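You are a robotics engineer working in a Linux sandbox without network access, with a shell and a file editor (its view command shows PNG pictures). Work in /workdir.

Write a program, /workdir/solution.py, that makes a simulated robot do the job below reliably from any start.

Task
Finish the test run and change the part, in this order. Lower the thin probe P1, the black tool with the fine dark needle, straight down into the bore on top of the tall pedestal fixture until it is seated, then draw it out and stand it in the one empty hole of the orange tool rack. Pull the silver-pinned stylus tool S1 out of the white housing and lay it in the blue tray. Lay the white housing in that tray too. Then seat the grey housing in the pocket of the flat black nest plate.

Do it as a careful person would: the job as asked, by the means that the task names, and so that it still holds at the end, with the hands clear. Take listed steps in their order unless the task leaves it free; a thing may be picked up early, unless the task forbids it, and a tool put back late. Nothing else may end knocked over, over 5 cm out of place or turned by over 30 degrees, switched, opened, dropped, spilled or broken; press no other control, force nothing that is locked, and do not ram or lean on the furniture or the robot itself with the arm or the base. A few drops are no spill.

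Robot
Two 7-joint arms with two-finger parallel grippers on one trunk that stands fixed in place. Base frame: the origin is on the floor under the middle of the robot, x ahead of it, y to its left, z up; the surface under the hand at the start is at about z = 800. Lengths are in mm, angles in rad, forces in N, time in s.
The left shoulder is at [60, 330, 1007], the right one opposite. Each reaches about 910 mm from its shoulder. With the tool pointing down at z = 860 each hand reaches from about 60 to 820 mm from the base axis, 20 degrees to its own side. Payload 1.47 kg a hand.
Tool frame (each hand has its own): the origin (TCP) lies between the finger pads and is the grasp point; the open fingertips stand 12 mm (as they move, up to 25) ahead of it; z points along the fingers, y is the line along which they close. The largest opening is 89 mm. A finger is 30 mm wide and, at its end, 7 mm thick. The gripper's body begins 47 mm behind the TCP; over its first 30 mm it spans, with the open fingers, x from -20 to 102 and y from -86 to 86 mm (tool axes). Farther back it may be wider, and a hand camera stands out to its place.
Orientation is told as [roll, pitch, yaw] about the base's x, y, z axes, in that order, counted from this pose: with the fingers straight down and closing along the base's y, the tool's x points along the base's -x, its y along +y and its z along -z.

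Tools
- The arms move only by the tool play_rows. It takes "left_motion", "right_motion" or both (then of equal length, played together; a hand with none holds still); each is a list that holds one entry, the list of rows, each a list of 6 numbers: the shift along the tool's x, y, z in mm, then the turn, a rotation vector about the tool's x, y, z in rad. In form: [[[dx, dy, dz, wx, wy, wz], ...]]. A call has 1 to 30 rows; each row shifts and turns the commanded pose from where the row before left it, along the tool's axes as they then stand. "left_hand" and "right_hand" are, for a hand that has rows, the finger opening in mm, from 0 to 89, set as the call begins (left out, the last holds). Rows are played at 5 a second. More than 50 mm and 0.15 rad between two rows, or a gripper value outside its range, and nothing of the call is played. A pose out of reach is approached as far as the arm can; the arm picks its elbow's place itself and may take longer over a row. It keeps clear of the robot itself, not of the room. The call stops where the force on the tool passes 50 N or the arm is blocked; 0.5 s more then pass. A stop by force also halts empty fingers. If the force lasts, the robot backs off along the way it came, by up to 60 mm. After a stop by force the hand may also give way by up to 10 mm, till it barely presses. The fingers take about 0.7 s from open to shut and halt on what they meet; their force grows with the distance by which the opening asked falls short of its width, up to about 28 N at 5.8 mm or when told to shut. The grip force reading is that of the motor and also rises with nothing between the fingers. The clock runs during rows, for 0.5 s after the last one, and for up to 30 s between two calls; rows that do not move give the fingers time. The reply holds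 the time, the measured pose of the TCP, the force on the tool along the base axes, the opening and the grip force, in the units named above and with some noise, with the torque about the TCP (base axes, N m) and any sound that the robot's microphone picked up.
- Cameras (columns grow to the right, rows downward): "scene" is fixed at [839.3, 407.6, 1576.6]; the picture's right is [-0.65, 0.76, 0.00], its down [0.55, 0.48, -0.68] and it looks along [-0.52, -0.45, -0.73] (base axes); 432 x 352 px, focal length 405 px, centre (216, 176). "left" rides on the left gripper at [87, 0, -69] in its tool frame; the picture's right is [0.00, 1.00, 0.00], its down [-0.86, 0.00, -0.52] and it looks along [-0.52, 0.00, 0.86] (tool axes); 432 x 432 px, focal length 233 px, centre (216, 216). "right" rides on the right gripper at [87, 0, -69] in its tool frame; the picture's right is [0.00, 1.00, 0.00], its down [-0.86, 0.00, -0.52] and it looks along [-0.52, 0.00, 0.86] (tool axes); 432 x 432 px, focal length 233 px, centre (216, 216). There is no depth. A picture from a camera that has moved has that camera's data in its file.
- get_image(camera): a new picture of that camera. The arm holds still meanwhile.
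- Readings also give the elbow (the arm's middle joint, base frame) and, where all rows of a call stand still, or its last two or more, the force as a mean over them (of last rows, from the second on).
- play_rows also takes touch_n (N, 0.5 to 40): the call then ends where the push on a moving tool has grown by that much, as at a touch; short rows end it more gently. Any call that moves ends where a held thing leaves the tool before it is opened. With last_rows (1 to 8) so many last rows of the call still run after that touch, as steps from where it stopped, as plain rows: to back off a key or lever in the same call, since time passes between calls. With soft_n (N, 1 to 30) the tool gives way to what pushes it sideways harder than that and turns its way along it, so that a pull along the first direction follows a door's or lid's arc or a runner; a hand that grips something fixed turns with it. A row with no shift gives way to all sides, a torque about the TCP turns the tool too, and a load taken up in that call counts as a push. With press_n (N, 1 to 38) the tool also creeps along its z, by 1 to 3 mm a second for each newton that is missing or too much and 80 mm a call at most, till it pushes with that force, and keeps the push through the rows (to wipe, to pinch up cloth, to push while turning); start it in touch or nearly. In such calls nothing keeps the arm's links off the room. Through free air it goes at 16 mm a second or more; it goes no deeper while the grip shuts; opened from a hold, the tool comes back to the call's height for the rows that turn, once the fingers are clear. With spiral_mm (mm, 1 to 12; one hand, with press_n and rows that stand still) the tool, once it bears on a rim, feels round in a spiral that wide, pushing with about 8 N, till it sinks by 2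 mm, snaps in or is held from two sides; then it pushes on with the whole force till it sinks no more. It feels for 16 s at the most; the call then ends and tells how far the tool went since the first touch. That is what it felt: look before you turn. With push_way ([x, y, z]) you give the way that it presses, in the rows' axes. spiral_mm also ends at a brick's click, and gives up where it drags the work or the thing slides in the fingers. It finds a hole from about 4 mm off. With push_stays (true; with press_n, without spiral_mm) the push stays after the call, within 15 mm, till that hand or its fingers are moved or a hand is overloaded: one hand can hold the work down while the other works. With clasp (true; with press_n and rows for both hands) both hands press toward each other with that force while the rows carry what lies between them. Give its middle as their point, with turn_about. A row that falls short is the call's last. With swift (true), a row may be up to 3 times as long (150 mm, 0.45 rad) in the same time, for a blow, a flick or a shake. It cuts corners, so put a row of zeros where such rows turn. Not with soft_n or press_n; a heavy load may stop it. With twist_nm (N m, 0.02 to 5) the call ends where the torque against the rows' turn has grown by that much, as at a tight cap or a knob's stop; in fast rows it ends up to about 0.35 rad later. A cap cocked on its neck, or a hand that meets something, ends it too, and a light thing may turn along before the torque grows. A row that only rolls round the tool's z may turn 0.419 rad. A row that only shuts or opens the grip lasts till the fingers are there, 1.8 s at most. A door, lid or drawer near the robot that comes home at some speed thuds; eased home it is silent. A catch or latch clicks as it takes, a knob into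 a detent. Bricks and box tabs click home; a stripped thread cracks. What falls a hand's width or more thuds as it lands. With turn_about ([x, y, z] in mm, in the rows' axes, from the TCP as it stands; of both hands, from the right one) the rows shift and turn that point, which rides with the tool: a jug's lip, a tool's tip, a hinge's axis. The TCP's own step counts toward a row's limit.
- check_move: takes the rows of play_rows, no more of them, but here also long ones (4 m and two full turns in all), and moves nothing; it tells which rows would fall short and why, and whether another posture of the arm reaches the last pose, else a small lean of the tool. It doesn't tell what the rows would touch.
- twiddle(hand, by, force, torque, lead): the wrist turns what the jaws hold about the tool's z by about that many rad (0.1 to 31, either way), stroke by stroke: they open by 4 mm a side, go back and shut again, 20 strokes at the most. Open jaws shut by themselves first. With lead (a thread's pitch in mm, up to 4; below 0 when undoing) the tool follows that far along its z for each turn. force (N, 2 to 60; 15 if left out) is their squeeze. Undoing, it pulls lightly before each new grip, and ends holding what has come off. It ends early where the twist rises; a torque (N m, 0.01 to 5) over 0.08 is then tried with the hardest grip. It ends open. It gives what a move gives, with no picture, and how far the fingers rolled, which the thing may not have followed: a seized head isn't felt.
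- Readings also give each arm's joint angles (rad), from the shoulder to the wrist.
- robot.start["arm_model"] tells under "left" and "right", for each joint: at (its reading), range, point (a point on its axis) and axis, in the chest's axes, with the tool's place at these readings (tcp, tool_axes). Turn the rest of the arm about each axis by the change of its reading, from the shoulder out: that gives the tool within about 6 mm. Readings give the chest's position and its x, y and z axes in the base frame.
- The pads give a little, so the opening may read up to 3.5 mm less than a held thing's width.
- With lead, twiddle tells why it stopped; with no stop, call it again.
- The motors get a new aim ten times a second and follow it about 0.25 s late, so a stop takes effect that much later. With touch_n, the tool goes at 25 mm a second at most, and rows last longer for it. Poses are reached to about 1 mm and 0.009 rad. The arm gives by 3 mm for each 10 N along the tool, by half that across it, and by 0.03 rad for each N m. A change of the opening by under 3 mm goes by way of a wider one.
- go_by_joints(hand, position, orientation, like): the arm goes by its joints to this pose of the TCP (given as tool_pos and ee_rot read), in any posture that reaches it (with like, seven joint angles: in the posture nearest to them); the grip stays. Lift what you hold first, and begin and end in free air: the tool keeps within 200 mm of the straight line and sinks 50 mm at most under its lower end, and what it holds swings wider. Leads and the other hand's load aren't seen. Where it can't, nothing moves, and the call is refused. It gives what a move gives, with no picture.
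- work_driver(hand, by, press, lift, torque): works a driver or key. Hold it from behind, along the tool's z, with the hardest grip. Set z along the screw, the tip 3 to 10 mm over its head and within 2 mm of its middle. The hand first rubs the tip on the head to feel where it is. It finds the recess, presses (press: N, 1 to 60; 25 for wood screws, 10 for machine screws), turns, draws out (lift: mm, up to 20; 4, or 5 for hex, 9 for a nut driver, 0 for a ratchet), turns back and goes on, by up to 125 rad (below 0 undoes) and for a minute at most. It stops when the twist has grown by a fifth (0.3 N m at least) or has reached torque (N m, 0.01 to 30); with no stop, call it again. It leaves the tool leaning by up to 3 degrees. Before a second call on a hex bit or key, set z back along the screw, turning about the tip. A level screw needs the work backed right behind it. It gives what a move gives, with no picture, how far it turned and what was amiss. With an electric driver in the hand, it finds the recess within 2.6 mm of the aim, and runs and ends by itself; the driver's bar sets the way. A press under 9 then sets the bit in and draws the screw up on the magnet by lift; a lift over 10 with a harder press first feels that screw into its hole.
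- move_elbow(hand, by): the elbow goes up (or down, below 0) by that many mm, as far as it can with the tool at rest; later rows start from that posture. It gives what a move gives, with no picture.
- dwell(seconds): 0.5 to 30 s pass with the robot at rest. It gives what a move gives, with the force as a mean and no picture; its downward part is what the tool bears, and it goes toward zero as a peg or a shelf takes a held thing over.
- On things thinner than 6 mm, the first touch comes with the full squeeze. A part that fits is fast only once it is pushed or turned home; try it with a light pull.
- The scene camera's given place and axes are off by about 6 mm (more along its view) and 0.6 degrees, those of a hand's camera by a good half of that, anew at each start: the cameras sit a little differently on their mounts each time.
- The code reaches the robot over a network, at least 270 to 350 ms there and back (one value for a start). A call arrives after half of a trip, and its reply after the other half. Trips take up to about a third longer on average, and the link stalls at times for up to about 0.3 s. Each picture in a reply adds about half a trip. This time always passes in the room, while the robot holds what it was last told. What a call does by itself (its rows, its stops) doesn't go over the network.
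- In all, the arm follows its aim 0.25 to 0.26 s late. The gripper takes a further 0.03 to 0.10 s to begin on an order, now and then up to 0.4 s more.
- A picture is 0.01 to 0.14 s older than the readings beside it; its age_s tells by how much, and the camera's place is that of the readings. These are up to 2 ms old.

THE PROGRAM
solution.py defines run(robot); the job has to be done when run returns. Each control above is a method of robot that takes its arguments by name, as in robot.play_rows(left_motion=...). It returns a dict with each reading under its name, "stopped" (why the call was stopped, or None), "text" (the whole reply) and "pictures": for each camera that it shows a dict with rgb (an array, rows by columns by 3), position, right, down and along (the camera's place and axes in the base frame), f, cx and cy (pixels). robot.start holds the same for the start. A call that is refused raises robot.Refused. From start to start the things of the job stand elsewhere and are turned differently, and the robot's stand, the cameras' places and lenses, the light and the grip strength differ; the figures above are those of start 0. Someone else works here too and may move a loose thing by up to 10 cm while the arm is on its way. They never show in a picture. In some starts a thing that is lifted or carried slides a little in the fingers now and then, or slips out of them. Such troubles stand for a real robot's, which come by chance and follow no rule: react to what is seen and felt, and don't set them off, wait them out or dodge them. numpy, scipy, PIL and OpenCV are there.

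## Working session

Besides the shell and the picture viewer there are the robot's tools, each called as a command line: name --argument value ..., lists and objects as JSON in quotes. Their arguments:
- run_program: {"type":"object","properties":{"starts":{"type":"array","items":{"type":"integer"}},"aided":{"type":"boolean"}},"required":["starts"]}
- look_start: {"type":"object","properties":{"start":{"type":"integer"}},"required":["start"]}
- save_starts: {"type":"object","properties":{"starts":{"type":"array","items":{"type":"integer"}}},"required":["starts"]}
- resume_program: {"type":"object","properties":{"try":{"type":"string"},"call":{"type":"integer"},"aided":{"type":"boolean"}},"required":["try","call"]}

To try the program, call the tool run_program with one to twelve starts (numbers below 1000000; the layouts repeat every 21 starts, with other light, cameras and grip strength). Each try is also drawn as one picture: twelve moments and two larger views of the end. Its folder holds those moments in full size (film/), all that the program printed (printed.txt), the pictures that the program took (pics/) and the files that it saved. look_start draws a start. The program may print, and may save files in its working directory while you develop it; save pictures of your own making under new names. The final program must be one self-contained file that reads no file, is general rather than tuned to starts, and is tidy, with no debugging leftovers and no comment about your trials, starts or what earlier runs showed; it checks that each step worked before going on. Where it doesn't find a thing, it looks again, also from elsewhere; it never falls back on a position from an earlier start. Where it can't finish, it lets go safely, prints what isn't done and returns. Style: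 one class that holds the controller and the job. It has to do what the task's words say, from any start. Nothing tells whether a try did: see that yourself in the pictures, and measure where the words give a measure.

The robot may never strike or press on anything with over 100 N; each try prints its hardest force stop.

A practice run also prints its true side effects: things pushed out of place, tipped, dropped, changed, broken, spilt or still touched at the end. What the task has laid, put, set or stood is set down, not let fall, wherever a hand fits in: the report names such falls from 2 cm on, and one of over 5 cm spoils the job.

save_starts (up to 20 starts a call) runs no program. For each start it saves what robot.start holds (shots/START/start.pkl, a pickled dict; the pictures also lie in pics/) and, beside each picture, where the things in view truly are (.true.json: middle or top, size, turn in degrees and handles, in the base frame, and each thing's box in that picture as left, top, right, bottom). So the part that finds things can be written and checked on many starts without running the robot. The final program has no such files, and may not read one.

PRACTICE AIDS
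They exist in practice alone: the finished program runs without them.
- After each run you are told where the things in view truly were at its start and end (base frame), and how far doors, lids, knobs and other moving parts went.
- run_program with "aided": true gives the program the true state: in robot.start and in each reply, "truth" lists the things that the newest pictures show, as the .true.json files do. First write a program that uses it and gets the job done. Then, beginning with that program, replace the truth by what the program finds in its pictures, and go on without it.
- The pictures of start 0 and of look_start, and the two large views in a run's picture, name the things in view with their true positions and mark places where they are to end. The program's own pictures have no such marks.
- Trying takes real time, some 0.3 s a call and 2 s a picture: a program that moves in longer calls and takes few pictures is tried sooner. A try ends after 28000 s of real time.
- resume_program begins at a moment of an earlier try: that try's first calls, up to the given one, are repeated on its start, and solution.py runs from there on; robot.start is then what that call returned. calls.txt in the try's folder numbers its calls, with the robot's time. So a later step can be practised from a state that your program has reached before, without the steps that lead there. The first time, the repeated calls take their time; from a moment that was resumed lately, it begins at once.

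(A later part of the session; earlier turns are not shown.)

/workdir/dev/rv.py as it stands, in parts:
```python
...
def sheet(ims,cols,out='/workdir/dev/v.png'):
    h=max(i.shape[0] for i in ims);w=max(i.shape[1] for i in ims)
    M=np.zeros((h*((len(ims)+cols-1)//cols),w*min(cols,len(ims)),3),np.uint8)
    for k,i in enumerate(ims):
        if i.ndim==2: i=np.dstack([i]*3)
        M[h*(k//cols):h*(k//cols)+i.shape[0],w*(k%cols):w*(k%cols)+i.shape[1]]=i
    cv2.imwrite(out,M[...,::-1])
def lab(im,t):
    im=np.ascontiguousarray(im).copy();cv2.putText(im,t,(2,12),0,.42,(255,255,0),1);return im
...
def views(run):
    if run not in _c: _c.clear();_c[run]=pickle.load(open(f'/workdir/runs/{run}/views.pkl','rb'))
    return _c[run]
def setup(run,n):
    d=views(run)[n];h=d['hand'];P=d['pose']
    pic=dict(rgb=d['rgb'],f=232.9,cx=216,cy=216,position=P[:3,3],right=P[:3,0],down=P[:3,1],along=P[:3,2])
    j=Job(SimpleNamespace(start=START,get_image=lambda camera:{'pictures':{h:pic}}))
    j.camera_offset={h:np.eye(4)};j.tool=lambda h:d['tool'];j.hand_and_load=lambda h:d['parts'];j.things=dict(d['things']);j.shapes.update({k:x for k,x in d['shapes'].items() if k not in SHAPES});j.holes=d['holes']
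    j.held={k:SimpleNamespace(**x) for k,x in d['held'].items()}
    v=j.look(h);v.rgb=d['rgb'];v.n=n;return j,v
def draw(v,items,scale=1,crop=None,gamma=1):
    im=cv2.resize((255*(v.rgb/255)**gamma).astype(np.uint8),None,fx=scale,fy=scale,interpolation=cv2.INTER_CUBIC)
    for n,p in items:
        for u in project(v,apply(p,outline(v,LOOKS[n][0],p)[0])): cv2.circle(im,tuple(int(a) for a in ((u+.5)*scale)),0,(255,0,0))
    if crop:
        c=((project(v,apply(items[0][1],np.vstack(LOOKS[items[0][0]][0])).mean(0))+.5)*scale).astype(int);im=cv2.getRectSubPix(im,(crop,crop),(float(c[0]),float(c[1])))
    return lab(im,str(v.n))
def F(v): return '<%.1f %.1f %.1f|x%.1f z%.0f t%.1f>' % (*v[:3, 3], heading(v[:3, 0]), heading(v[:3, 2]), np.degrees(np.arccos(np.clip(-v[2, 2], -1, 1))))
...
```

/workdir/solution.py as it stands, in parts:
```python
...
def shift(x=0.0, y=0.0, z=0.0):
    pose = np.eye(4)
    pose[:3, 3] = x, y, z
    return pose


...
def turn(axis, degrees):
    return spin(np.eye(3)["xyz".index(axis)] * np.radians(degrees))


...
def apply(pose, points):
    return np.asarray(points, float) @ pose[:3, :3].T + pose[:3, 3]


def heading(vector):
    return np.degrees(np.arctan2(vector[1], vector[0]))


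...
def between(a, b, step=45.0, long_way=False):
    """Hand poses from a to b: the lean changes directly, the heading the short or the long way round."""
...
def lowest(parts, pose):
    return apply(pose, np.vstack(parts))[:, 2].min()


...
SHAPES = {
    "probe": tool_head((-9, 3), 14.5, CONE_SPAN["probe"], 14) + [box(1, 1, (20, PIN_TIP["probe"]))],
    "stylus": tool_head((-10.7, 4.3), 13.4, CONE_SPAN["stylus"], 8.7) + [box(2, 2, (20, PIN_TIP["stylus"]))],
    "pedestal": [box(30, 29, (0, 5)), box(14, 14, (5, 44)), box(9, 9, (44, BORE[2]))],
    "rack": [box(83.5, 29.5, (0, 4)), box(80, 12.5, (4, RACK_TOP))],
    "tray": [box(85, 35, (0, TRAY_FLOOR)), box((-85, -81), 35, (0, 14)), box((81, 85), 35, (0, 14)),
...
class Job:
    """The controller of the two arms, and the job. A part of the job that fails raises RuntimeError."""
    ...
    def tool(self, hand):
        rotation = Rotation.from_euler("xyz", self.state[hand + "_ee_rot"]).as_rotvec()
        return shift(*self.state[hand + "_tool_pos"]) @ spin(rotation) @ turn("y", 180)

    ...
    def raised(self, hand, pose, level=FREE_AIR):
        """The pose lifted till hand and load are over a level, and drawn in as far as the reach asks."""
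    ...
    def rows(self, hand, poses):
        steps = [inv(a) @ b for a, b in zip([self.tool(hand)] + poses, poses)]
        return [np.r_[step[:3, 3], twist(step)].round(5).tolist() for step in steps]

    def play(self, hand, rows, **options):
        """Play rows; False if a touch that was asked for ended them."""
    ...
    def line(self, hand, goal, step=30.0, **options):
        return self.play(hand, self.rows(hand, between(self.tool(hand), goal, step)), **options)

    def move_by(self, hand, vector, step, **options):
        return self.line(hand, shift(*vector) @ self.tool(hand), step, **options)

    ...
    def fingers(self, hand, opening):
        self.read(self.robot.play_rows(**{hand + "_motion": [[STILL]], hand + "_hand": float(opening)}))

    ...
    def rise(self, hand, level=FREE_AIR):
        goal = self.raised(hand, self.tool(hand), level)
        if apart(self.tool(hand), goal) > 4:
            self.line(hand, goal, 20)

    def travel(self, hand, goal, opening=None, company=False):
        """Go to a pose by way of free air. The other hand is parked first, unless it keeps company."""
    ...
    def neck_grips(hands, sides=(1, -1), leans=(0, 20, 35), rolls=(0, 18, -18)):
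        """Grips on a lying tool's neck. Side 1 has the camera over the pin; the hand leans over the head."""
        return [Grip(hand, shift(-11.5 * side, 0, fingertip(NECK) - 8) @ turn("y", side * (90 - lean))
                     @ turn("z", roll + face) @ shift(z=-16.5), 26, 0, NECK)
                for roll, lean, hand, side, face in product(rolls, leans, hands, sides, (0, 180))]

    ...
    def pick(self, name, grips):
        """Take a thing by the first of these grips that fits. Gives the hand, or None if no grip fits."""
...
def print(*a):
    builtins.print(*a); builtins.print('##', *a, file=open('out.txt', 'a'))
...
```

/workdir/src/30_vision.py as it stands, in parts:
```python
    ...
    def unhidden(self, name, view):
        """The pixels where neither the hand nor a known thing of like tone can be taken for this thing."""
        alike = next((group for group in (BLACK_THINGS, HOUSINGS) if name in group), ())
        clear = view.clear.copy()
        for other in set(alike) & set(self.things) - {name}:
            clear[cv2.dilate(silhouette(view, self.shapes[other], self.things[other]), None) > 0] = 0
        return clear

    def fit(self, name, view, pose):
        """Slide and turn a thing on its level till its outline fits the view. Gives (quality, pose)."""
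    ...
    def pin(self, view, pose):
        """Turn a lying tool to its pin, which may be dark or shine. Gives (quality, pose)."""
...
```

```bash
cd /workdir; for s in 7 8 9; do echo "=== $s"; sed -n '/candidates(probe/,$p' runs/023_start$s/out.txt | grep -v "settle -> True\|! insert\|! test_run\|test_run()\|insert(" | head -$((s==8?20:s==7?28:34)) | cut -c1-165; done
```

```text
=== 7
  102 candidates(probe [view0 view1]) -> [[0.77 <604.4 -49.8 809.0|x30.0 z0 t180.0> view1] [0.77 <604.4 -49.8 809.0|x-150.0 z0 t180.0> view1]] 
   102 pick(probe)
   102 pick(probe)
    137 confirm(probe view16) -> False 0.50 <604.4 -49.8 809.0|x30.0 z0 t180.0>
    137 find(probe)
     144 candidates(probe [view17]) -> [[0.72 <603.3 -55.0 810.0|x106.8 z106 t90.0> view17] [0.53 <603.7 -51.9 810.0|x-141.4 z-141 t90.0> view17]] 
     149 candidates(probe [view18]) -> [[0.68 <603.0 -54.9 810.0|x105.5 z106 t90.0> view18] [0.57 <602.0 -50.0 809.0|x28.4 z0 t180.0> view18]] 
    160 confirm(probe view19) -> True 0.82 <603.1 -54.8 810.0|x106.3 z106 t90.0>
    169 sink -> True err [-0.8  0.4  1.9] F [-0.1, -0.3, 0.4] low 803.86
    176 close_on(probe right <594.6 -27.9 826.5|x106.4 z140 t0.2>) -> None w 12.8 f 27.3 G <-28.2 0.0 16.4|x180.0 z0 t90.2>
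   178 pick -> right 
   178 put_aside(right)
    178 put(right)
       191 line -> False err [-0.6 -0.   4.3] 0.2 F [0.9, 0.2, 0.3]
     191 sink -> False err [-0.8  0.1 14.2] F [0.9, 0.2, 0.3] low 816.18
   194 pick(probe)
    200 confirm(probe view20) -> False 0.00 <499.3 -39.9 810.0|x90.2 z90 t90.0>
    200 find(probe)
     207 candidates(probe [view21]) -> [] 
     207 survey()
     237 survey -> [view22 view23] 
     237 candidates(probe [view22 view23]) -> [[0.92 <529.9 233.8 810.0|x73.9 z74 t90.0> view24] [0.85 <529.6 234.4 810.0|x73.1 z73 t90.0> view25]] 
     248 candidates(probe [view26]) -> [[0.78 <529.6 234.6 810.0|x73.6 z74 t90.0> view26]] 
   248 pick(probe)
    259 confirm(probe view27) -> True 0.81 <530.0 234.6 810.0|x73.5 z73 t90.0>
    269 sink -> True err [ 0.7 -0.1  1.1] F [0.4, -0.9, 0.3] low 803.10
    271 close_on(probe left <538.0 262.1 826.9|x73.6 z-16 t0.1>) -> None w 13.1 f 27.3 G <-28.6 0.0 16.9|x-179.9 z0 t90.0>
   274 pick -> left 
=== 8
  98 candidates(probe [view0 view1]) -> [[0.94 <602.2 45.8 810.0|x102.2 z107 t90.0> view2] [0.88 <603.4 43.9 810.0|x106.5 z106 t90.0> view1]] 
   98 pick(probe)
    129 confirm(probe view16) -> True 0.86 <602.8 45.5 810.0|x101.4 z106 t90.0>
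    138 sink -> True err [ 0.1 -0.4  2.1] F [-0.1, -0.3, 0.3] low 804.07
    142 close_on(probe right <595.3 72.1 826.8|x106.5 z163 t0.2>) -> None w 12.8 f 27.2 G <-27.7 0.0 16.7|x180.0 z0 t90.1>
   145 pick -> right 
   145 hand_over()
   ! hand_over the probe slipped out of the fingers
## While seating probe P1 in the pedestal's bore: the probe slipped out of the fingers
   154 find(probe)
    161 candidates(probe [view17]) -> [] 
    161 survey()
    191 survey -> [view18 view19] 
    191 candidates(probe [view18 view19]) -> [[0.66 <705.1 -485.9 809.0|x42.9 z0 t180.0> view19] [0.66 <705.1 -485.9 809.0|x-137.1 z0 t180.0> view19]] 
    205 candidates(probe [view22]) -> [] 
    210 candidates(probe [view23]) -> [] 
    216 candidates(probe [view24]) -> [] 
    216 survey(90 300)
     216 swing(right <530.0 -300.0 1140.0|x180.0 z180 t15.0>) -> False 
     237 swing(left <530.0 300.0 1140.0|x180.0 z180 t15.0>) -> False 
=== 9
  100 candidates(probe [view0 view1]) -> [[0.87 <603.5 -4.6 810.0|x105.5 z105 t90.0> view3] [0.86 <604.0 -6.4 810.0|x107.5 z107 t90.0> view1]] 
   100 pick(probe)
    131 confirm(probe view16) -> True 0.87 <603.0 -4.5 810.0|x106.1 z106 t90.0>
    140 sink -> True err [-0.8  0.1  1.6] F [0.6, 0.2, 0.9] low 803.45
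    144 close_on(probe right <595.6 22.5 826.5|x106.5 z40 t0.4>) -> None w 13.2 f 25.3 G <-28.1 0.0 16.4|x-180.0 z0 t90.2>
   147 pick -> right 
   147 hand_over()
    ! glide the probe slipped out of the fingers
   ! hand_over the probe slipped out of the fingers
## While seating probe P1 in the pedestal's bore: the probe slipped out of the fingers
   151 find(probe)
    157 candidates(probe [view17]) -> [[0.58 <444.9 -212.9 809.0|x-7.2 z0 t180.0> view17] [0.58 <444.9 -212.9 809.0|x172.8 z0 t180.0> view17]] 
    164 candidates(probe [view18]) -> [[0.64 <450.2 -236.7 810.0|x8.8 z9 t90.0> view18]] 
    170 candidates(probe [view19]) -> [[0.62 <449.8 -236.8 810.0|x9.0 z9 t90.0> view19]] 
    175 candidates(probe [view20]) -> [[0.60 <450.3 -236.9 810.0|x7.7 z8 t90.0> view20]] 
    175 survey()
    208 survey -> [view21 view22] 
    208 candidates(probe [view21 view22]) -> [[0.85 <445.7 -238.2 810.0|x13.0 z12 t90.0> view21] [0.67 <453.2 -235.3 809.0|x101.7 z0 t180.0> view21]] 
    221 candidates(probe [view25]) -> [[0.69 <450.5 -238.1 810.0|x9.0 z9 t90.0> view25]] 
   221 pick(probe)
    234 confirm(probe view26) -> False 0.50 <450.5 -238.1 810.0|x9.0 z9 t90.0>
    234 find(probe)
     241 candidates(probe [view27]) -> [[0.69 <445.3 -237.7 810.0|x6.5 z6 t90.0> view27] [0.66 <446.6 -238.9 809.0|x-3.8 z0 t180.0> view27]] 
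     249 candidates(probe [view28]) -> [[0.65 <450.2 -236.9 810.0|x8.3 z8 t90.0> view28]] 
     254 candidates(probe [view29]) -> [[0.65 <450.0 -237.1 810.0|x9.4 z9 t90.0> view29]] 
     259 candidates(probe [view30]) -> [[0.59 <449.6 -237.6 810.0|x11.4 z9 t90.0> view30] [0.50 <447.1 -236.4 809.0|x26.7 z0 t180.0> view30]] 
     259 survey()
     293 survey -> [view31 view32] 
     293 candidates(probe [view31 view32]) -> [[0.90 <446.1 -237.7 810.0|x14.5 z11 t90.0> view31] [0.76 <451.7 -238.3 810.0|x121.7 z122 t90.0> view31]] 
     306 candidates(probe [view35]) -> [[0.67 <450.3 -237.9 810.0|x8.9 z9 t90.0> view35]] 
     311 candidates(probe [view36]) -> [[0.70 <450.5 -238.0 810.0|x8.6 z9 t90.0> view36]] 
    326 confirm(probe view37) -> False 0.42 <450.5 -238.0 810.0|x8.6 z9 t90.0>
    326 find(probe)
     334 candidates(probe [view38]) -> [[0.67 <445.7 -238.1 810.0|x6.9 z7 t90.0> view38] [0.66 <452.6 -239.2 810.0|x123.1 z120 t90.0> view38]] 
```

```bash
cd /workdir; sed -n '/274 pick/,$p' runs/023_start7/out.txt | head -16 | cut -c1-150; grep -n "close_on\|slipped\|put" runs/023_start9/out.txt | cut -c1-150 | head -20; sed -n '/close_on/,$p' runs/023_start9/out.txt | grep -A6 "^## .*slipped" | tail -4 | cut -c1-150; cd dev; python rv.py 023_start8:17,18,19,20,21 023_start9:18,26,160
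```

```text
   274 pick -> left 
   274 put_aside(left)
    274 put(left)
     284 line -> False err [-0.5  0.1  0.5] 0.4 F [-0.4, 0.2, 0.9]
    ! put something is in the way of the probe
   ! put_aside something is in the way of the probe
  ! insert something is in the way of the probe
 ! test_run something is in the way of the probe
## While seating probe P1 in the pedestal's bore: something is in the way of the probe
 284 test_run()
  284 insert(pedestal 15 95)
   286 glide(left <650.8 24.8 940.4|x-74.9 z105 t90.0>) -> False 
   286 swing(left <650.8 24.8 940.4|x-74.9 z105 t90.0>) -> False 
  ! insert the left arm finds no way
 ! test_run the left arm finds no way
## While seating probe P1 in the pedestal's bore: the left arm finds no way
21:    144 close_on(probe right <595.6 22.5 826.5|x106.5 z40 t0.4>) -> None w 13.2 f 25.3 G <-28.1 0.0 16.4|x-180.0 z0 t90.2>
24:    ! glide the probe slipped out of the fingers
25:   ! hand_over the probe slipped out of the fingers
26:  ! insert the probe slipped out of the fingers
27: ! test_run the probe slipped out of the fingers
28:## While seating probe P1 in the pedestal's bore: the probe slipped out of the fingers
66:    429 close_on(probe right <477.4 -227.4 832.0|x9.4 z-80 t17.9>) -> None w 14.5 f 24.9 G <-28.8 0.0 22.6|x-114.1 z0 t90.1>
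71:    452 close_on(probe left <539.7 -5.4 934.5|x10.0 z-85 t55.8>) -> None w 20.4 f 24.7 G <-0.8 0.0 17.2|x90.0 z0 t167.9>
72:   ! glide the probe slipped out of the fingers
73:  ! insert the probe slipped out of the fingers
74: ! test_run the probe slipped out of the fingers
75:## While seating probe P1 in the pedestal's bore: the probe slipped out of the fingers
   465 find(probe)
    471 candidates(probe [view49]) -> [[0.61 <646.8 -61.1 810.0|x-69.1 z-75 t90.0> view49] [0.60 <646.6 -67.1 809.0|x48.1 z0 t180.0> view49]] 
    477 candidates(probe [view50]) -> [[0.60 <645.4 -60.6 810.0|x-67.5 z-61 t90.0> view50] [0.51 <644.0 -64.2 809.0|x45.3 z0 t180.0> view50]] 
    482 candidates(probe [view51]) -> [[0.57 <645.5 -60.5 810.0|x-68.1 z-63 t90.0> view51]] 
```

View /workdir/dev/v.png

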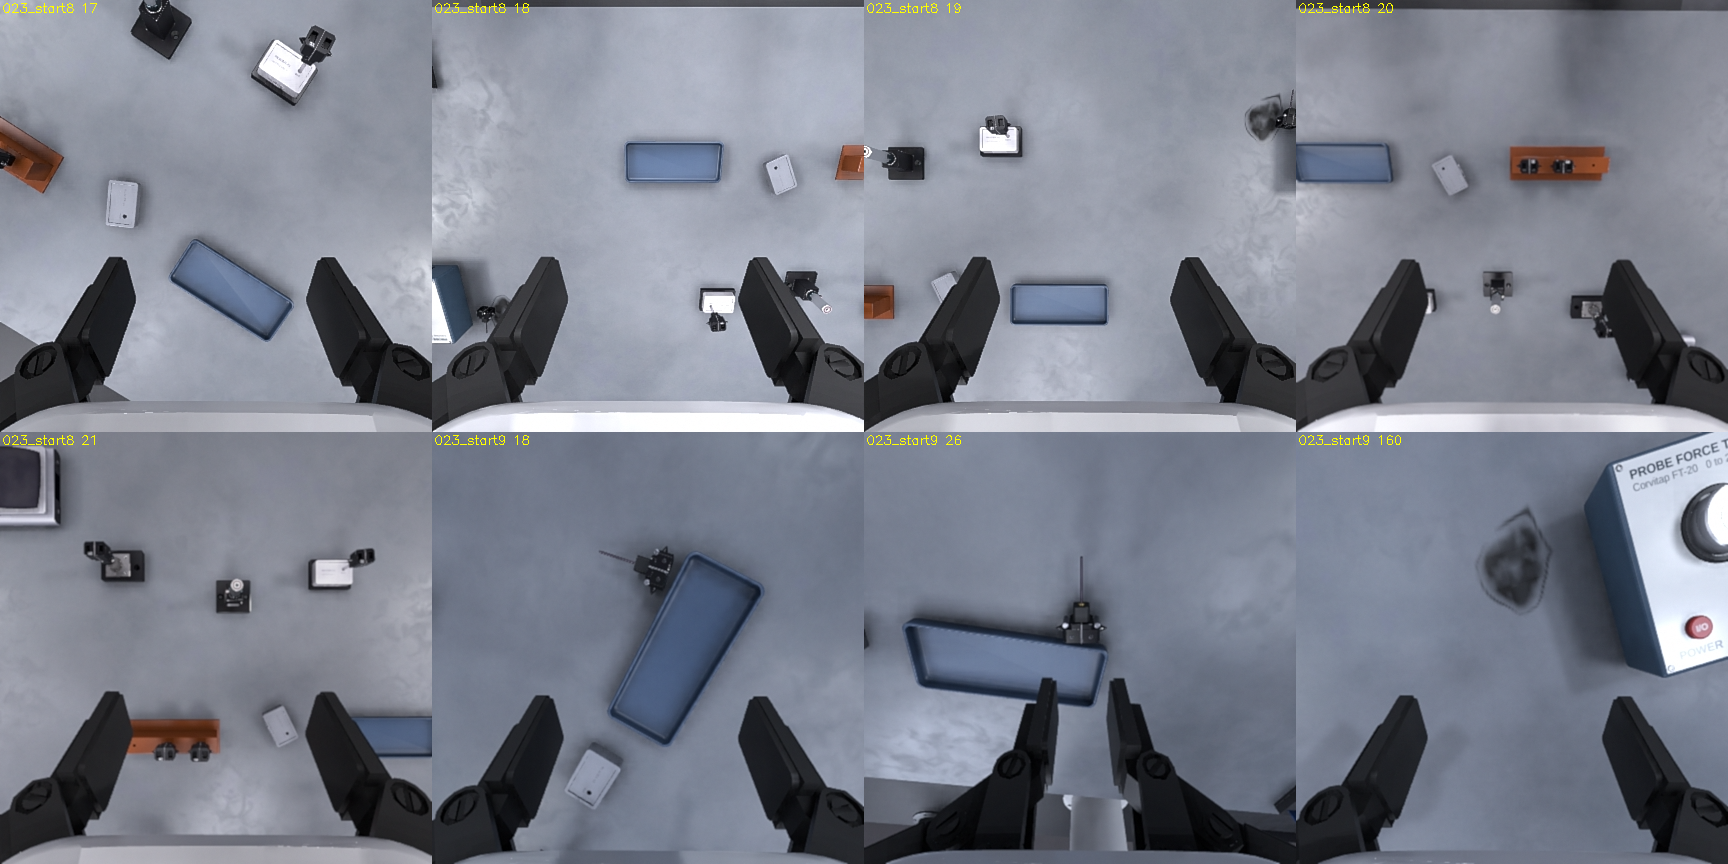

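```bash
cd /workdir; awk '$2>174 && $2<196' runs/023_start7/calls.txt | tr '\n' ';'; echo; awk '$2>140 && $2<158' runs/023_start8/calls.txt | tr '\n' ';'; echo;  awk '$2>142 && $2<153 || $2>450 && $2<467' runs/023_start9/calls.txt | tr '\n' ';'; ls runs/023_start7/pics | head -3; ls runs/023_start7/film; grep -h -B3 -A6 "^## .*slipped" runs/023_start17/out.txt runs/022_start2/out.txt runs/017_start0/out.txt | grep -v "test_run\|insert\|rack_probe" | cut -c1-120
```

```text
90 174.4 s play_rows;91 175.6 s play_rows;92 178.5 s play_rows;93 180.4 s play_rows;94 180.7 s check_move;95 182.4 s play_rows;96 183.6 s play_rows;97 185.2 s play_rows;98 187.1 s play_rows;99 189.4 s play_rows;100 191.2 s play_rows;101 192.4 s play_rows;102 194.5 s play_rows;
72 140.7 s play_rows;73 142.0 s play_rows;74 144.8 s play_rows;75 146.7 s play_rows;76 147.0 s check_move;77 153.3 s play_rows;78 154.4 s play_rows;79 156.1 s play_rows;80 157.4 s play_rows;
73 142.4 s play_rows;74 143.8 s play_rows;75 146.7 s play_rows;76 148.4 s play_rows;77 148.7 s check_move;78 150.9 s play_rows;79 152.5 s play_rows;231 450.5 s play_rows;232 452.3 s play_rows;233 453.7 s play_rows;234 455.7 s play_rows;235 458.8 s go_by_joints;236 460.0 s play_rows;237 461.1 s play_rows;238 461.4 s check_move;239 465.1 s play_rows;240 466.8 s play_rows;000_left.json
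000_left.png
000_right.json
00_0s.png
01_19s.png
02_36s.png
03_60s.png
04_77s.png
05_94s.png
06_139s.png
07_167s.png
08_200s.png
09_253s.png
10_297s.png
11_332s.png
   ! hand_over the probe slipped out of the fingers
## While seating probe P1 in the pedestal's bore: the probe slipped out of the fingers
   150 find(probe)
    157 candidates(probe [view17]) -> [[0.73 <451.2 147.5 810.0|x61.5 z68 t90.0> view17] [0.62 <451.2 148.7 809.0|x83.5 
    163 candidates(probe [view18]) -> [[0.82 <453.6 145.6 810.0|x73.8 z74 t90.0> view18]] 
   163 pick(probe)
--
   ! hand_over the probe slipped out of the fingers
## While seating probe P1 in the pedestal's bore: the probe slipped out of the fingers
   135 find(probe)
    141 candidates(probe [view17]) -> [] 
    141 survey()
    170 survey -> [view18 view19] 
--
   ! glide the probe slipped out of the fingers
## While standing P1 in the rack: the probe slipped out of the fingers
   223 find(probe)
    229 candidates(probe [view22]) -> [[0.90 <447.5 6.5 810.0|x-78.4 z-78 t90.0> view22] [0.89 <447.1 5.3 809.0|x101.2 z
    234 candidates(probe [view23]) -> [[0.86 <447.6 6.7 810.0|x-78.4 z-78 t90.0> view23] [0.59 <449.7 1.3 809.0|x9.6 z0 
   234 pick(probe)
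--
   ! line the probe slipped out of the fingers
## While standing P1 in the rack: the probe slipped out of the fingers
   337 find(probe)
    351 stands_in(probe rack [view30]) -> True 0.82 <399.1 255.2 860.0|x49.5 z-131 t0.0>
   351 pick(probe)
    366 confirm(probe view31) -> True 0.81 <399.4 255.0 860.0|x50.0 z-130 t0.0>
```

```bash
cd /workdir && cat > dev/exp_head.py <<'EOF'
import pickle
np.set_printoptions(suppress=True, precision=1, linewidth=200)
def begin(robot,s):
    S=pickle.load(open(f'/workdir/shots/{s}/start.pkl','rb'))
    j=Job(SimpleNamespace(start=S));j.robot=robot;j.state.update(robot.start);f=open('out.txt','w');j.n=0
    def T(tag,h='right',name='thin probe tool',cams=None):
        t=[]
        for c in cams or [h]:
            r=robot.get_image(camera=c);t+=r['truth'];cv2.imwrite(f'x{j.n}.png',r['pictures'][c]['rgb'][...,::-1]);j.n+=1
        x=[x for x in t if x['name']==name][:1]
        print(tag,j.state['time'],j.tool(h)[:3,3],'w',j.state[h+'_width'],j.state[h+'_finger_force'],*[([b for a,b in x.items() if a not in('box','size','handles','name')],apply(inv(j.tool(h)),x['centre'])) for x in x],file=f);f.flush()
        return x
    return j,T,f
EOF
cat src/*.py dev/exp_head.py > solution.py && cat >> solution.py <<'EOF'
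def run(robot):
    if robot.start['time']>180:
        j,T,f=begin(robot,7);T('start');j.move_by('right',(0,0,-8),1.2,touch_n=3);T('touch');j.fingers('right',18.7);T('open',cams=['right','scene'])
    else:
        j,T,f=begin(robot,8);T('start')
        goal=shift(540,-20,925)@turn('z',-70)@turn('y',125)
        grasp=shift(-27.7,0,16.7)@turn('y',90)
        goal=min((goal@turn('z',a)@inv(grasp) for a in (0,180)),key=lambda p:p[2,2])
        P=between(j.tool('right'),goal,35,False)
        if not robot.check_move(right_motion=[j.rows('right',P)])['text'].startswith('every'): P=between(j.tool('right'),goal,35,True)
        for k in range(0,len(P),3): j.play('right',j.rows('right',P[k:k+3]));T(k)
        T('end',cams=['scene'])
EOF
```

```text
(no output)
```

resume_program --try "runs/023_start7" --call 99 --aided true

```text
start 7: the program ran to its end; ended at 195 s after 6 calls; force stops 0; side effects: probe is still touched; picture: runs/024_start7/film.png
truly, at the start (base frame, mm): thin probe tool middle [597.0, -33.0, 810.0], turned -164.0 degrees; pedestal fixture bore top [647.0, 41.0, 850.0], turned -90.0 degrees; left tool rack hole top [400.0, 204.0, 804.0], turned -90.0 degrees; stylus tool middle [689.0, -144.0, 843.0], turned -84.0 degrees; blue parts tray top [400.0, -230.0, 803.0], turned -90.0 degrees; reader housing middle [684.0, -128.0, 814.0], turned -90.0 degrees; reader housing middle [219.0, 82.0, 807.0], turned 7.0 degrees; nest plate pocket top [684.0, -128.0, 807.0], turned -90.0 degrees; stylus tool middle [400.0, 96.0, 838.0], turned -90.0 degrees; thick probe tool middle [400.0, 149.0, 837.0], turned -90.0 degrees; tool rack middle [400.0, 150.0, 820.0], turned -90.0 degrees; parts tray middle [400.0, -230.0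, 807.0], turned -90.0 degrees; pedestal fixture middle [647.0, 41.0, 841.0], turned -90.0 degrees
truly, at the end (base frame, mm): thin probe tool middle [500.0, -11.0, 813.0], turned -180.0 degrees; pedestal fixture bore top [647.0, 41.0, 850.0], turned -90.0 degrees; left tool rack hole top [400.0, 204.0, 804.0], turned -90.0 degrees; stylus tool middle [689.0, -144.0, 843.0], turned -84.0 degrees; blue parts tray top [400.0, -230.0, 803.0], turned -90.0 degrees; reader housing middle [684.0, -128.0, 814.0], turned -90.0 degrees; reader housing middle [219.0, 82.0, 807.0], turned 7.0 degrees; nest plate pocket top [684.0, -128.0, 807.0], turned -90.0 degrees; stylus tool middle [400.0, 96.0, 838.0], turned -90.0 degrees; pedestal fixture middle [647.0, 41.0, 841.0], turned -90.0 degrees; thick probe tool middle [400.0, 149.0, 837.0], turned -90.0 degrees; tool rack middle [400.0, 150.0, 820.0], turned -90.0 degrees; nest plate middle [684.0, -128.0, 805.0], turned -90.0 degrees; parts tray middle [400.0, -230.0, 807.0], turned -90.0 degrees; rotary fixture middle [700.0, 234.0, 820.0], turned -90.0 degrees; key tool middle [700.0, 244.0, 850.0], turned -90.0 degrees
```

resume_program --try "runs/023_start8" --call 76 --aided true

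```text
start 8: the program ran to its end; ended at 166 s after 21 calls; force stops 0; side effects: none; picture: runs/025_start8/film.png
truly, at the start (base frame, mm): thin probe tool middle [597.0, 67.0, 810.0], turned -164.0 degrees; pedestal fixture bore top [647.0, 141.0, 850.0], turned -90.0 degrees; left tool rack hole top [400.0, 304.0, 804.0], turned -90.0 degrees; stylus tool middle [689.0, -44.0, 843.0], turned -84.0 degrees; blue parts tray top [400.0, -130.0, 803.0], turned -90.0 degrees; reader housing middle [684.0, -28.0, 814.0], turned -90.0 degrees; reader housing middle [421.0, 61.0, 807.0], turned -154.0 degrees; nest plate pocket top [684.0, -28.0, 807.0], turned -90.0 degrees; stylus tool middle [400.0, 196.0, 838.0], turned -90.0 degrees; thick probe tool middle [400.0, 249.0, 837.0], turned -90.0 degrees; tool rack middle [400.0, 250.0, 820.0], turned -90.0 degrees; pedestal fixture middle [647.0, 141.0, 841.0], turned -90.0 degrees; parts tray middle [400.0, -130.0, 807.0], turned -90.0 degrees; key tool middle [700.0, 344.0, 850.0], turned -90.0 degrees; rotary fixture middle [700.0, 334.0, 820.0], turned -90.0 degrees; nest plate middle [684.0, -28.0, 805.0], turned -90.0 degrees
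truly, at the end (base frame, mm): thin probe tool middle [630.0, -215.0, 810.0], turned -82.0 degrees; pedestal fixture bore top [647.0, 141.0, 850.0], turned -90.0 degrees; left tool rack hole top [400.0, 304.0, 804.0], turned -90.0 degrees; stylus tool middle [689.0, -44.0, 843.0], turned -84.0 degrees; blue parts tray top [400.0, -130.0, 803.0], turned -90.0 degrees; reader housing middle [684.0, -28.0, 814.0], turned -90.0 degrees; reader housing middle [421.0, 61.0, 807.0], turned -154.0 degrees; nest plate pocket top [684.0, -28.0, 807.0], turned -90.0 degrees; nest plate middle [684.0, -28.0, 805.0], turned -90.0 degrees; parts tray middle [400.0, -130.0, 807.0], turned -90.0 degrees; pedestal fixture middle [647.0, 141.0, 841.0], turned -90.0 degrees; thick probe tool middle [400.0, 249.0, 837.0], turned -90.0 degrees; stylus tool middle [400.0, 196.0, 838.0], turned -90.0 degrees; tool rack middle [400.0, 250.0, 820.0], turned -90.0 degrees; key tool middle [700.0, 344.0, 850.0], turned -90.0 degrees; rotary fixture middle [700.0, 334.0, 820.0], turned -90.0 degrees
```

```bash
cd /workdir && cat runs/024*/out.txt runs/025*/out.txt | cut -c1-230; cd dev; python -c "
from rv import *
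L=['024_start7/x0','024_start7/x1','025_start8/x0','025_start8/x4','025_start8/x6','025_start8/x8']
sheet([lab(cv2.resize(cv2.imread('../runs/'+n+'.png')[170:370,116:316,::-1],None,fx=1.4,fy=1.4),n) for n in L],6)"
```

```text
start 189.4 [499.5 -11.6 843.7] w 13.2 27.0 ([[500.0, -21.0, 827.0], 180.0, 127, [800.0, 855.0]], array([-9.4,  0.4, 16.7]))
touch 191.7 [499.3 -11.5 842.3] w 13.2 27.0 ([[499.0, -20.0, 826.0], 179.0, 122, [801.0, 852.0]], array([-8.6, -0.3, 16.3]))
open 193.5 [499.8 -12.1 842.5] w 19.2 0.1 ([[500.0, -11.0, 813.0], -180.0, 96, [800.0, 827.0]], array([ 1. ,  0.3, 29.5]))
start 147.0 [596.4  72.2 925.5] w 12.7 26.4 ([[598.0, 67.0, 909.0], -164.0, 90, [899.0, 919.0]], array([-5.5,  0.1, 16.5]))
0 149.3 [590.2  58.3 925.8] w 12.7 26.6 ([[590.0, 54.0, 909.0], 177.0, 93, [896.0, 921.0]], array([-5.4,  0.5, 16.5]))
3 151.2 [586.8  44.8 924.5] w 12.7 26.8 ([[584.0, 43.0, 908.0], 158.0, 95, [893.0, 922.0]], array([-4.3, -0.4, 16.3]))
6 153.2 [581.3  32.  924.4] w 12.7 26.8 ([[577.0, 31.0, 908.0], 138.0, 95, [891.0, 924.0]], array([-5.2,  0.5, 16.2]))
9 155.1 [576.1  17.  924.8] w 12.7 26.9 ([[570.0, 19.0, 909.0], 118.0, 92, [893.0, 925.0]], array([-5.1, -0.3, 16.3]))
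12 157.2 [571.2   4.3 924.8] w 12.7 26.9 ([[564.0, 9.0, 910.0], 98.0, 86, [891.0, 928.0]], array([-5.4, -0.5, 16.2]))
15 159.2 [565.9  -9.7 923.8] w 12.7 26.9 ([[558.0, -3.0, 909.0], 76.0, 78, [886.0, 932.0]], array([-5.6,  0.6, 17.2]))
18 161.1 [561.5 -22.1 923.5] w 12.7 26.3 ([[554.0, -13.0, 910.0], 56.0, 69, [884.0, 937.0]], array([-5.4,  0.8, 17.1]))
21 163.0 [556.2 -37.3 922.8] w 12.7 26.2 ([[550.0, -26.0, 911.0], 37.0, 61, [883.0, 939.0]], array([-5.2,  0.2, 16.7]))
24 164.9 [550.8 -50.2 921.9] w 0.1 21.2 ([[630.0, -215.0, 810.0], -82.0, 90, [800.0, 820.0]], array([213.2, -18.1, -12.6]))
end 164.9 [550.8 -50.2 921.9] w 0.1 21.2 ([[630.0, -215.0, 810.0], -82.0, 90, [800.0, 820.0]], array([213.2, -18.1, -12.6]))
```

View /workdir/dev/v.png

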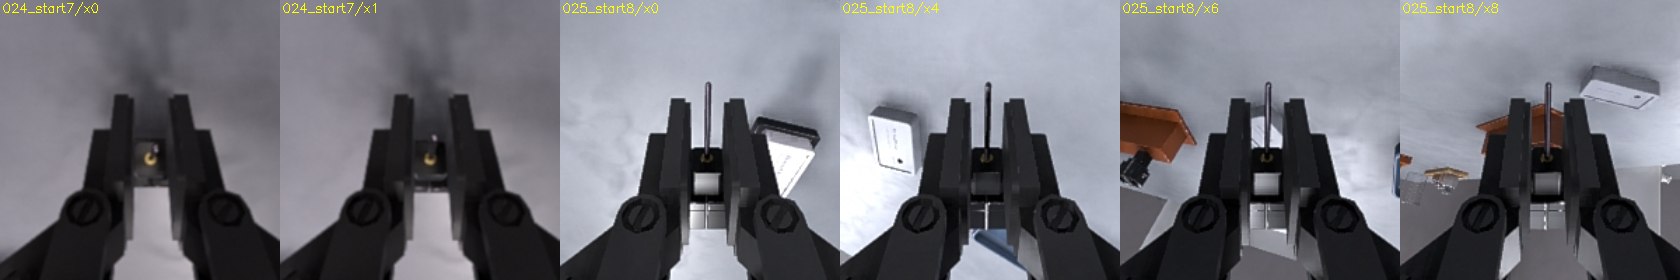

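```bash
cd /workdir && cat src/*.py dev/exp_head.py > solution.py && cat >> solution.py <<'EOF'
def run(robot):
    j,T,f=begin(robot,8)
    j.fingers('right',11);T('closed');j.move_by('right',(0,0,36),4);j.move_by('right',(0,0,63),20);T('up')
    goal=shift(540,-20,925)@turn('z',-70)@turn('y',125)
    grasp=shift(-27.7,0,16.7)@turn('y',90)
    goal=min((goal@turn('z',a)@inv(grasp) for a in (0,180)),key=lambda p:p[2,2])
    P=between(j.tool('right'),goal,35,False)
    if not robot.check_move(right_motion=[j.rows('right',P)])['text'].startswith('every'): P=between(j.tool('right'),goal,35,True)
    j.play('right',j.rows('right',P));T('there');j.line('right',goal,20);T('end',cams=['right','scene'])
EOF
```

```text
(no output)
```

resume_program --try "runs/023_start8" --call 72 --aided true

```text
start 8: the program crashed; ended at 156 s after 9 calls; force stops 0; side effects: none; picture: runs/026_start8/film.png
truly, at the start (base frame, mm): thin probe tool middle [597.0, 67.0, 810.0], turned -164.0 degrees; pedestal fixture bore top [647.0, 141.0, 850.0], turned -90.0 degrees; left tool rack hole top [400.0, 304.0, 804.0], turned -90.0 degrees; stylus tool middle [689.0, -44.0, 843.0], turned -84.0 degrees; blue parts tray top [400.0, -130.0, 803.0], turned -90.0 degrees; reader housing middle [684.0, -28.0, 814.0], turned -90.0 degrees; reader housing middle [421.0, 61.0, 807.0], turned -154.0 degrees; nest plate pocket top [684.0, -28.0, 807.0], turned -90.0 degrees; stylus tool middle [400.0, 196.0, 838.0], turned -90.0 degrees; thick probe tool middle [400.0, 249.0, 837.0], turned -90.0 degrees; tool rack middle [400.0, 250.0, 820.0], turned -90.0 degrees; pedestal fixture middle [647.0, 141.0, 841.0], turned -90.0 degrees; parts tray middle [400.0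, -130.0, 807.0], turned -90.0 degrees; key tool middle [700.0, 344.0, 850.0], turned -90.0 degrees; rotary fixture middle [700.0, 334.0, 820.0], turned -90.0 degrees; nest plate middle [684.0, -28.0, 805.0], turned -90.0 degrees
truly, at the end (base frame, mm): thin probe tool middle [449.0, 451.0, 810.0], turned 10.0 degrees; pedestal fixture bore top [647.0, 141.0, 850.0], turned -90.0 degrees; left tool rack hole top [400.0, 304.0, 804.0], turned -90.0 degrees; stylus tool middle [689.0, -44.0, 843.0], turned -84.0 degrees; blue parts tray top [400.0, -130.0, 803.0], turned -90.0 degrees; reader housing middle [684.0, -28.0, 814.0], turned -90.0 degrees; reader housing middle [421.0, 61.0, 807.0], turned -154.0 degrees; nest plate pocket top [684.0, -28.0, 807.0], turned -90.0 degrees; nest plate middle [684.0, -28.0, 805.0], turned -90.0 degrees; parts tray middle [400.0, -130.0, 807.0], turned -90.0 degrees; pedestal fixture middle [647.0, 141.0, 841.0], turned -90.0 degrees; thick probe tool middle [400.0, 249.0, 837.0], turned -90.0 degrees; stylus tool middle [400.0, 196.0, 838.0], turned -90.0 degrees; tool rack middle [400.0, 250.0, 820.0], turned -90.0 degrees; key tool middle [700.0, 344.0, 850.0], turned -90.0 degrees; rotary fixture middle [700.0, 334.0, 820.0], turned -90.0 degrees
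Traceback (most recent call last):
  File "solution.py", line 1112, in run
    j.play('right',j.rows('right',P));T('there');j.line('right',goal,20);T('end',cams=['right','scene'])
                                                 ~~~~~~^^^^^^^^^^^^^^^^^
  File "solution.py", line 351, in line
    return self.play(hand, self.rows(hand, between(self.tool(hand), goal, step)), **options)
           ~~~~~~~~~^^^^^^^^^^^^^^^^^^^^^^^^^^^^^^^^^^^^^^^^^^^^^^^^^^^^^^^^^^^^^^^^^^^^^^^^
  File "solution.py", line 347, in play
    raise RuntimeError(self.state["stopped"])
RuntimeError: stopped in row 1 (right hand): the held thing left the tool; the commanded pose is now the measured one
```

resume_program --try "runs/023_start9" --call 73 --aided true

```text
start 9: the program crashed; ended at 148 s after 3 calls; force stops 0; side effects: none; picture: runs/027_start9/film.png
truly, at the start (base frame, mm): thin probe tool middle [597.0, 17.0, 810.0], turned -164.0 degrees; pedestal fixture bore top [647.0, 91.0, 850.0], turned -90.0 degrees; left tool rack hole top [400.0, 254.0, 804.0], turned -90.0 degrees; stylus tool middle [689.0, -94.0, 843.0], turned -84.0 degrees; blue parts tray top [400.0, -180.0, 803.0], turned -90.0 degrees; reader housing middle [684.0, -77.0, 814.0], turned -90.0 degrees; reader housing middle [416.0, -22.0, 807.0], turned 88.0 degrees; nest plate pocket top [684.0, -77.0, 807.0], turned -90.0 degrees; stylus tool middle [400.0, 146.0, 838.0], turned -90.0 degrees; thick probe tool middle [400.0, 199.0, 837.0], turned -90.0 degrees; tool rack middle [400.0, 200.0, 820.0], turned -90.0 degrees; parts tray middle [400.0, -180.0, 807.0], turned -90.0 degrees; pedestal fixture middle [647.0, 91.0, 841.0], turned -90.0 degrees; key tool middle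 [700.0, 294.0, 850.0], turned -90.0 degrees
truly, at the end (base frame, mm): thin probe tool middle [600.0, 21.0, 832.0], turned -143.0 degrees; pedestal fixture bore top [647.0, 91.0, 850.0], turned -90.0 degrees; left tool rack hole top [400.0, 254.0, 804.0], turned -90.0 degrees; stylus tool middle [689.0, -94.0, 843.0], turned -84.0 degrees; blue parts tray top [400.0, -180.0, 803.0], turned -90.0 degrees; reader housing middle [684.0, -77.0, 814.0], turned -90.0 degrees; reader housing middle [416.0, -22.0, 807.0], turned 88.0 degrees; nest plate pocket top [684.0, -77.0, 807.0], turned -90.0 degrees; pedestal fixture middle [647.0, 91.0, 841.0], turned -90.0 degrees; nest plate middle [684.0, -77.0, 805.0], turned -90.0 degrees; stylus tool middle [400.0, 146.0, 838.0], turned -90.0 degrees; thick probe tool middle [400.0, 199.0, 837.0], turned -90.0 degrees; tool rack middle [400.0, 200.0, 820.0], turned -90.0 degrees; parts tray middle [400.0, -180.0, 807.0], turned -90.0 degrees; rotary fixture middle [700.0, 284.0, 820.0], turned -90.0 degrees; key tool middle [700.0, 294.0, 850.0], turned -90.0 degrees
Traceback (most recent call last):
  File "solution.py", line 1106, in run
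    j.fingers('right',11);T('closed');j.move_by('right',(0,0,36),4);j.move_by('right',(0,0,63),20);T('up')
                                      ~~~~~~~~~^^^^^^^^^^^^^^^^^^^^
  File "solution.py", line 354, in move_by
    return self.line(hand, shift(*vector) @ self.tool(hand), step, **options)
           ~~~~~~~~~^^^^^^^^^^^^^^^^^^^^^^^^^^^^^^^^^^^^^^^^^^^^^^^^^^^^^^^^^
  File "solution.py", line 351, in line
    return self.play(hand, self.rows(hand, between(self.tool(hand), goal, step)), **options)
           ~~~~~~~~~^^^^^^^^^^^^^^^^^^^^^^^^^^^^^^^^^^^^^^^^^^^^^^^^^^^^^^^^^^^^^^^^^^^^^^^^
  File "solution.py", line 347, in play
    raise RuntimeError(self.state["stopped"])
RuntimeError: stopped in row 10 (right hand): the held thing left the tool; the commanded pose is now the measured one
```

```bash
cd /workdir && cat runs/026*/out.txt runs/027*/out.txt | cut -c1-230
```

```text
closed 141.9 [595.1  72.1 826.7] w 12.9 4.7 ([[597.0, 67.0, 810.0], -164.0, 90, [800.0, 820.0]], array([-5.5,  0.4, 16.7]))
up 147.0 [596.4  71.9 925. ] w 12.9 4.5 ([[598.0, 67.0, 909.0], -164.0, 90, [898.0, 919.0]], array([-5.2,  0.2, 16. ]))
there 154.0 [550.  -50.4 923.3] w 13.5 0.1 ([[442.0, 319.0, 811.0], 0.0, 88, [797.0, 826.0]], array([-250.7,  -26.8,  311.7]))
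closed 143.7 [595.5  22.3 826.6] w 13.3 4.8 ([[597.0, 18.0, 810.0], -165.0, 90, [800.0, 820.0]], array([-4.6,  0.1, 16.6]))
```

```bash
cd /workdir && cat src/*.py dev/exp_head.py > solution.py && cat >> solution.py <<'EOF'
def run(robot):
    j,T,f=begin(robot,7);j.parked.add('left')
    V=pickle.load(open('/workdir/runs/023_start7/views.pkl','rb'))[20];j.things=dict(V['things']);j.shapes=V['shapes'];del j.things['probe']
    T('start');j.fingers('right',26);T('open');j.move_by('right',(0,0,25),5);x=T('up',cams=['right','scene'])
    def hover(hand,goal,name,opening=None): j.travel(hand,j.raised(hand,goal),opening);return True
    j.hover=hover
    for h,dip in [(10,0),(25,0),(12,35),(12,35),(25,0),(12,35),(25,35),(45,0),(25,35),(45,0),(45,35),(45,35),(100,0),(100,0)]:
        t=x[0];c=t['centre']
        if not 80<t['tilt']<100: break
        j.things['probe']=shift(*c)@turn('z',t['yaw']-90)@turn('y',90)@shift(z=-23)
        try:
            hand=j.pick('probe',j.neck_grips(['right','left']));G=j.held[hand].grasp
            p=shift(520,-70,800)@turn('z',heading((j.tool(hand)@G)[:3,2]) if dip==0 else -70)@turn('y',90+dip);p=shift(z=800+h-lowest(SHAPES['probe'],p))@p
            g=min((p@turn('z',a)@inv(G) for a in (0,180)),key=lambda p:p[2,2])
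            j.travel(hand,g);j.held={};j.fingers(hand,16);robot.dwell(seconds=1);j.rise(hand)
        except Exception as e: print(e,file=f);j.held={};hand='right'
        x=T(f'drop {h} {dip}',hand,cams=['right','scene','left'])
        if not x: break
        print('      moved',norm(x[0]['centre'][:2]-apply(p,(0,0,23))[:2]).round(),file=f)
EOF
```

```text
(no output)
```

resume_program --try "runs/023_start7" --call 100 --aided true

```text
start 7: the program ran to its end; ended at 295 s after 75 calls; force stops 0; side effects: none; picture: runs/028_start7/film.png
truly, at the start (base frame, mm): thin probe tool middle [597.0, -33.0, 810.0], turned -164.0 degrees; pedestal fixture bore top [647.0, 41.0, 850.0], turned -90.0 degrees; left tool rack hole top [400.0, 204.0, 804.0], turned -90.0 degrees; stylus tool middle [689.0, -144.0, 843.0], turned -84.0 degrees; blue parts tray top [400.0, -230.0, 803.0], turned -90.0 degrees; reader housing middle [684.0, -128.0, 814.0], turned -90.0 degrees; reader housing middle [219.0, 82.0, 807.0], turned 7.0 degrees; nest plate pocket top [684.0, -128.0, 807.0], turned -90.0 degrees; stylus tool middle [400.0, 96.0, 838.0], turned -90.0 degrees; thick probe tool middle [400.0, 149.0, 837.0], turned -90.0 degrees; tool rack middle [400.0, 150.0, 820.0], turned -90.0 degrees; parts tray middle [400.0, -230.0, 807.0], turned -90.0 degrees; pedestal fixture middle [647.0, 41.0, 841.0], turned -90.0 degrees
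truly, at the end (base frame, mm): thin probe tool middle [517.0, -44.0, 832.0], turned -12.0 degrees; pedestal fixture bore top [647.0, 41.0, 850.0], turned -90.0 degrees; left tool rack hole top [400.0, 204.0, 804.0], turned -90.0 degrees; stylus tool middle [689.0, -144.0, 843.0], turned -84.0 degrees; reader housing middle [684.0, -128.0, 814.0], turned -90.0 degrees; reader housing middle [219.0, 82.0, 807.0], turned 7.0 degrees; nest plate pocket top [684.0, -128.0, 807.0], turned -90.0 degrees; nest plate middle [684.0, -128.0, 805.0], turned -90.0 degrees; pedestal fixture middle [647.0, 41.0, 841.0], turned -90.0 degrees; parts tray middle [400.0, -230.0, 807.0], turned -90.0 degrees; stylus tool middle [400.0, 96.0, 838.0], turned -90.0 degrees; thick probe tool middle [400.0, 149.0, 837.0], turned -90.0 degrees; tool rack middle [400.0, 150.0, 820.0], turned -90.0 degrees; check weight middle [260.0, 710.0, 835.0], turned -90.0 degrees; key tool middle [700.0, 244.0, 850.0], turned -90.0 degrees; rotary fixture middle [700.0, 234.0, 820.0], turned -90.0 degrees
```

```bash
cd /workdir && cat runs/028*/out.txt | sed 's/, array.*//' | cut -c1-150
```

```text
start 191.2 [499.1 -11.7 842.9] w 13.2 27.0 ([[499.0, -20.0, 827.0], 179.0, 122, [801.0, 852.0]]
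open 193.0 [499.2 -11.6 843.2] w 26.1 0.0 ([[499.0, -6.0, 810.0], -179.0, 90, [800.0, 820.0]]
up 195.6 [499.5 -12.1 867.8] w 26.1 0.1 ([[499.0, -6.0, 810.0], -179.0, 90, [800.0, 820.0]]
drop 10 0 225.7 [520.  -40.7 924.2] w 15.9 0.1 ([[519.0, -42.0, 810.0], 180.0, 90, [800.0, 820.0]]
      moved 5.0
drop 25 0 255.1 [520. -42. 924.] w 16.1 0.1 ([[519.0, -10.0, 810.0], 174.0, 90, [800.0, 820.0]]
      moved 37.0
drop 12 35 293.1 [ 531.4 -101.   928.5] w 15.8 0.0 ([[517.0, -44.0, 832.0], -12.0, 180, [800.0, 864.0]]
      moved 45.0
```

```bash
cd /workdir/dev && cat > t9.py <<'EOF'
from rv import *
ims=[];im2=[]
for run,n,p in (('023_start7',18,(603,-54.9,105.5)),('023_start9',18,(450.2,-236.7,8.8)),('023_start9',26,(450.2,-236.7,8.8)),('023_start9',50,(645.4,-60.6,-68)),('023_start8',22,(715,-520,0))):
    j,v=setup(run,n);p=shift(*p[:2],810)@turn('z',p[2])@turn('y',90);j.things.pop('probe',0)
    q,p=j.fit('probe',v,p);print(n,q,j.pin(v,p)[0],F(p))
    ims.append(draw(v,[('probe',p)],3,340,.7))
    v.rgb=np.dstack([np.clip(255*(1-v.tones['black'])/1.3,0,255).astype(np.uint8)]*3);v.rgb[...,2][j.unhidden('probe',v)==0]=160;im2.append(draw(v,[('probe',p)],3,340))
sheet(ims+im2,5)
EOF
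python t9.py
```

```text
18 0.6853145843177622 0.70646745 <603.0 -55.0 810.0|x105.9 z105 t90.0>
18 0.6512597799301147 1.0 <450.2 -236.8 810.0|x8.9 z9 t90.0>
26 0.5027677429526634 0.7969516 <446.9 -234.8 810.0|x0.7 z3 t90.0>
50 0.5988638505802657 0.52779895 <645.3 -60.5 810.0|x-67.7 z-62 t90.0>
22 0.4621551563180333 0.6026071 <717.8 -522.7 810.0|x-9.6 z-9 t90.0>
```

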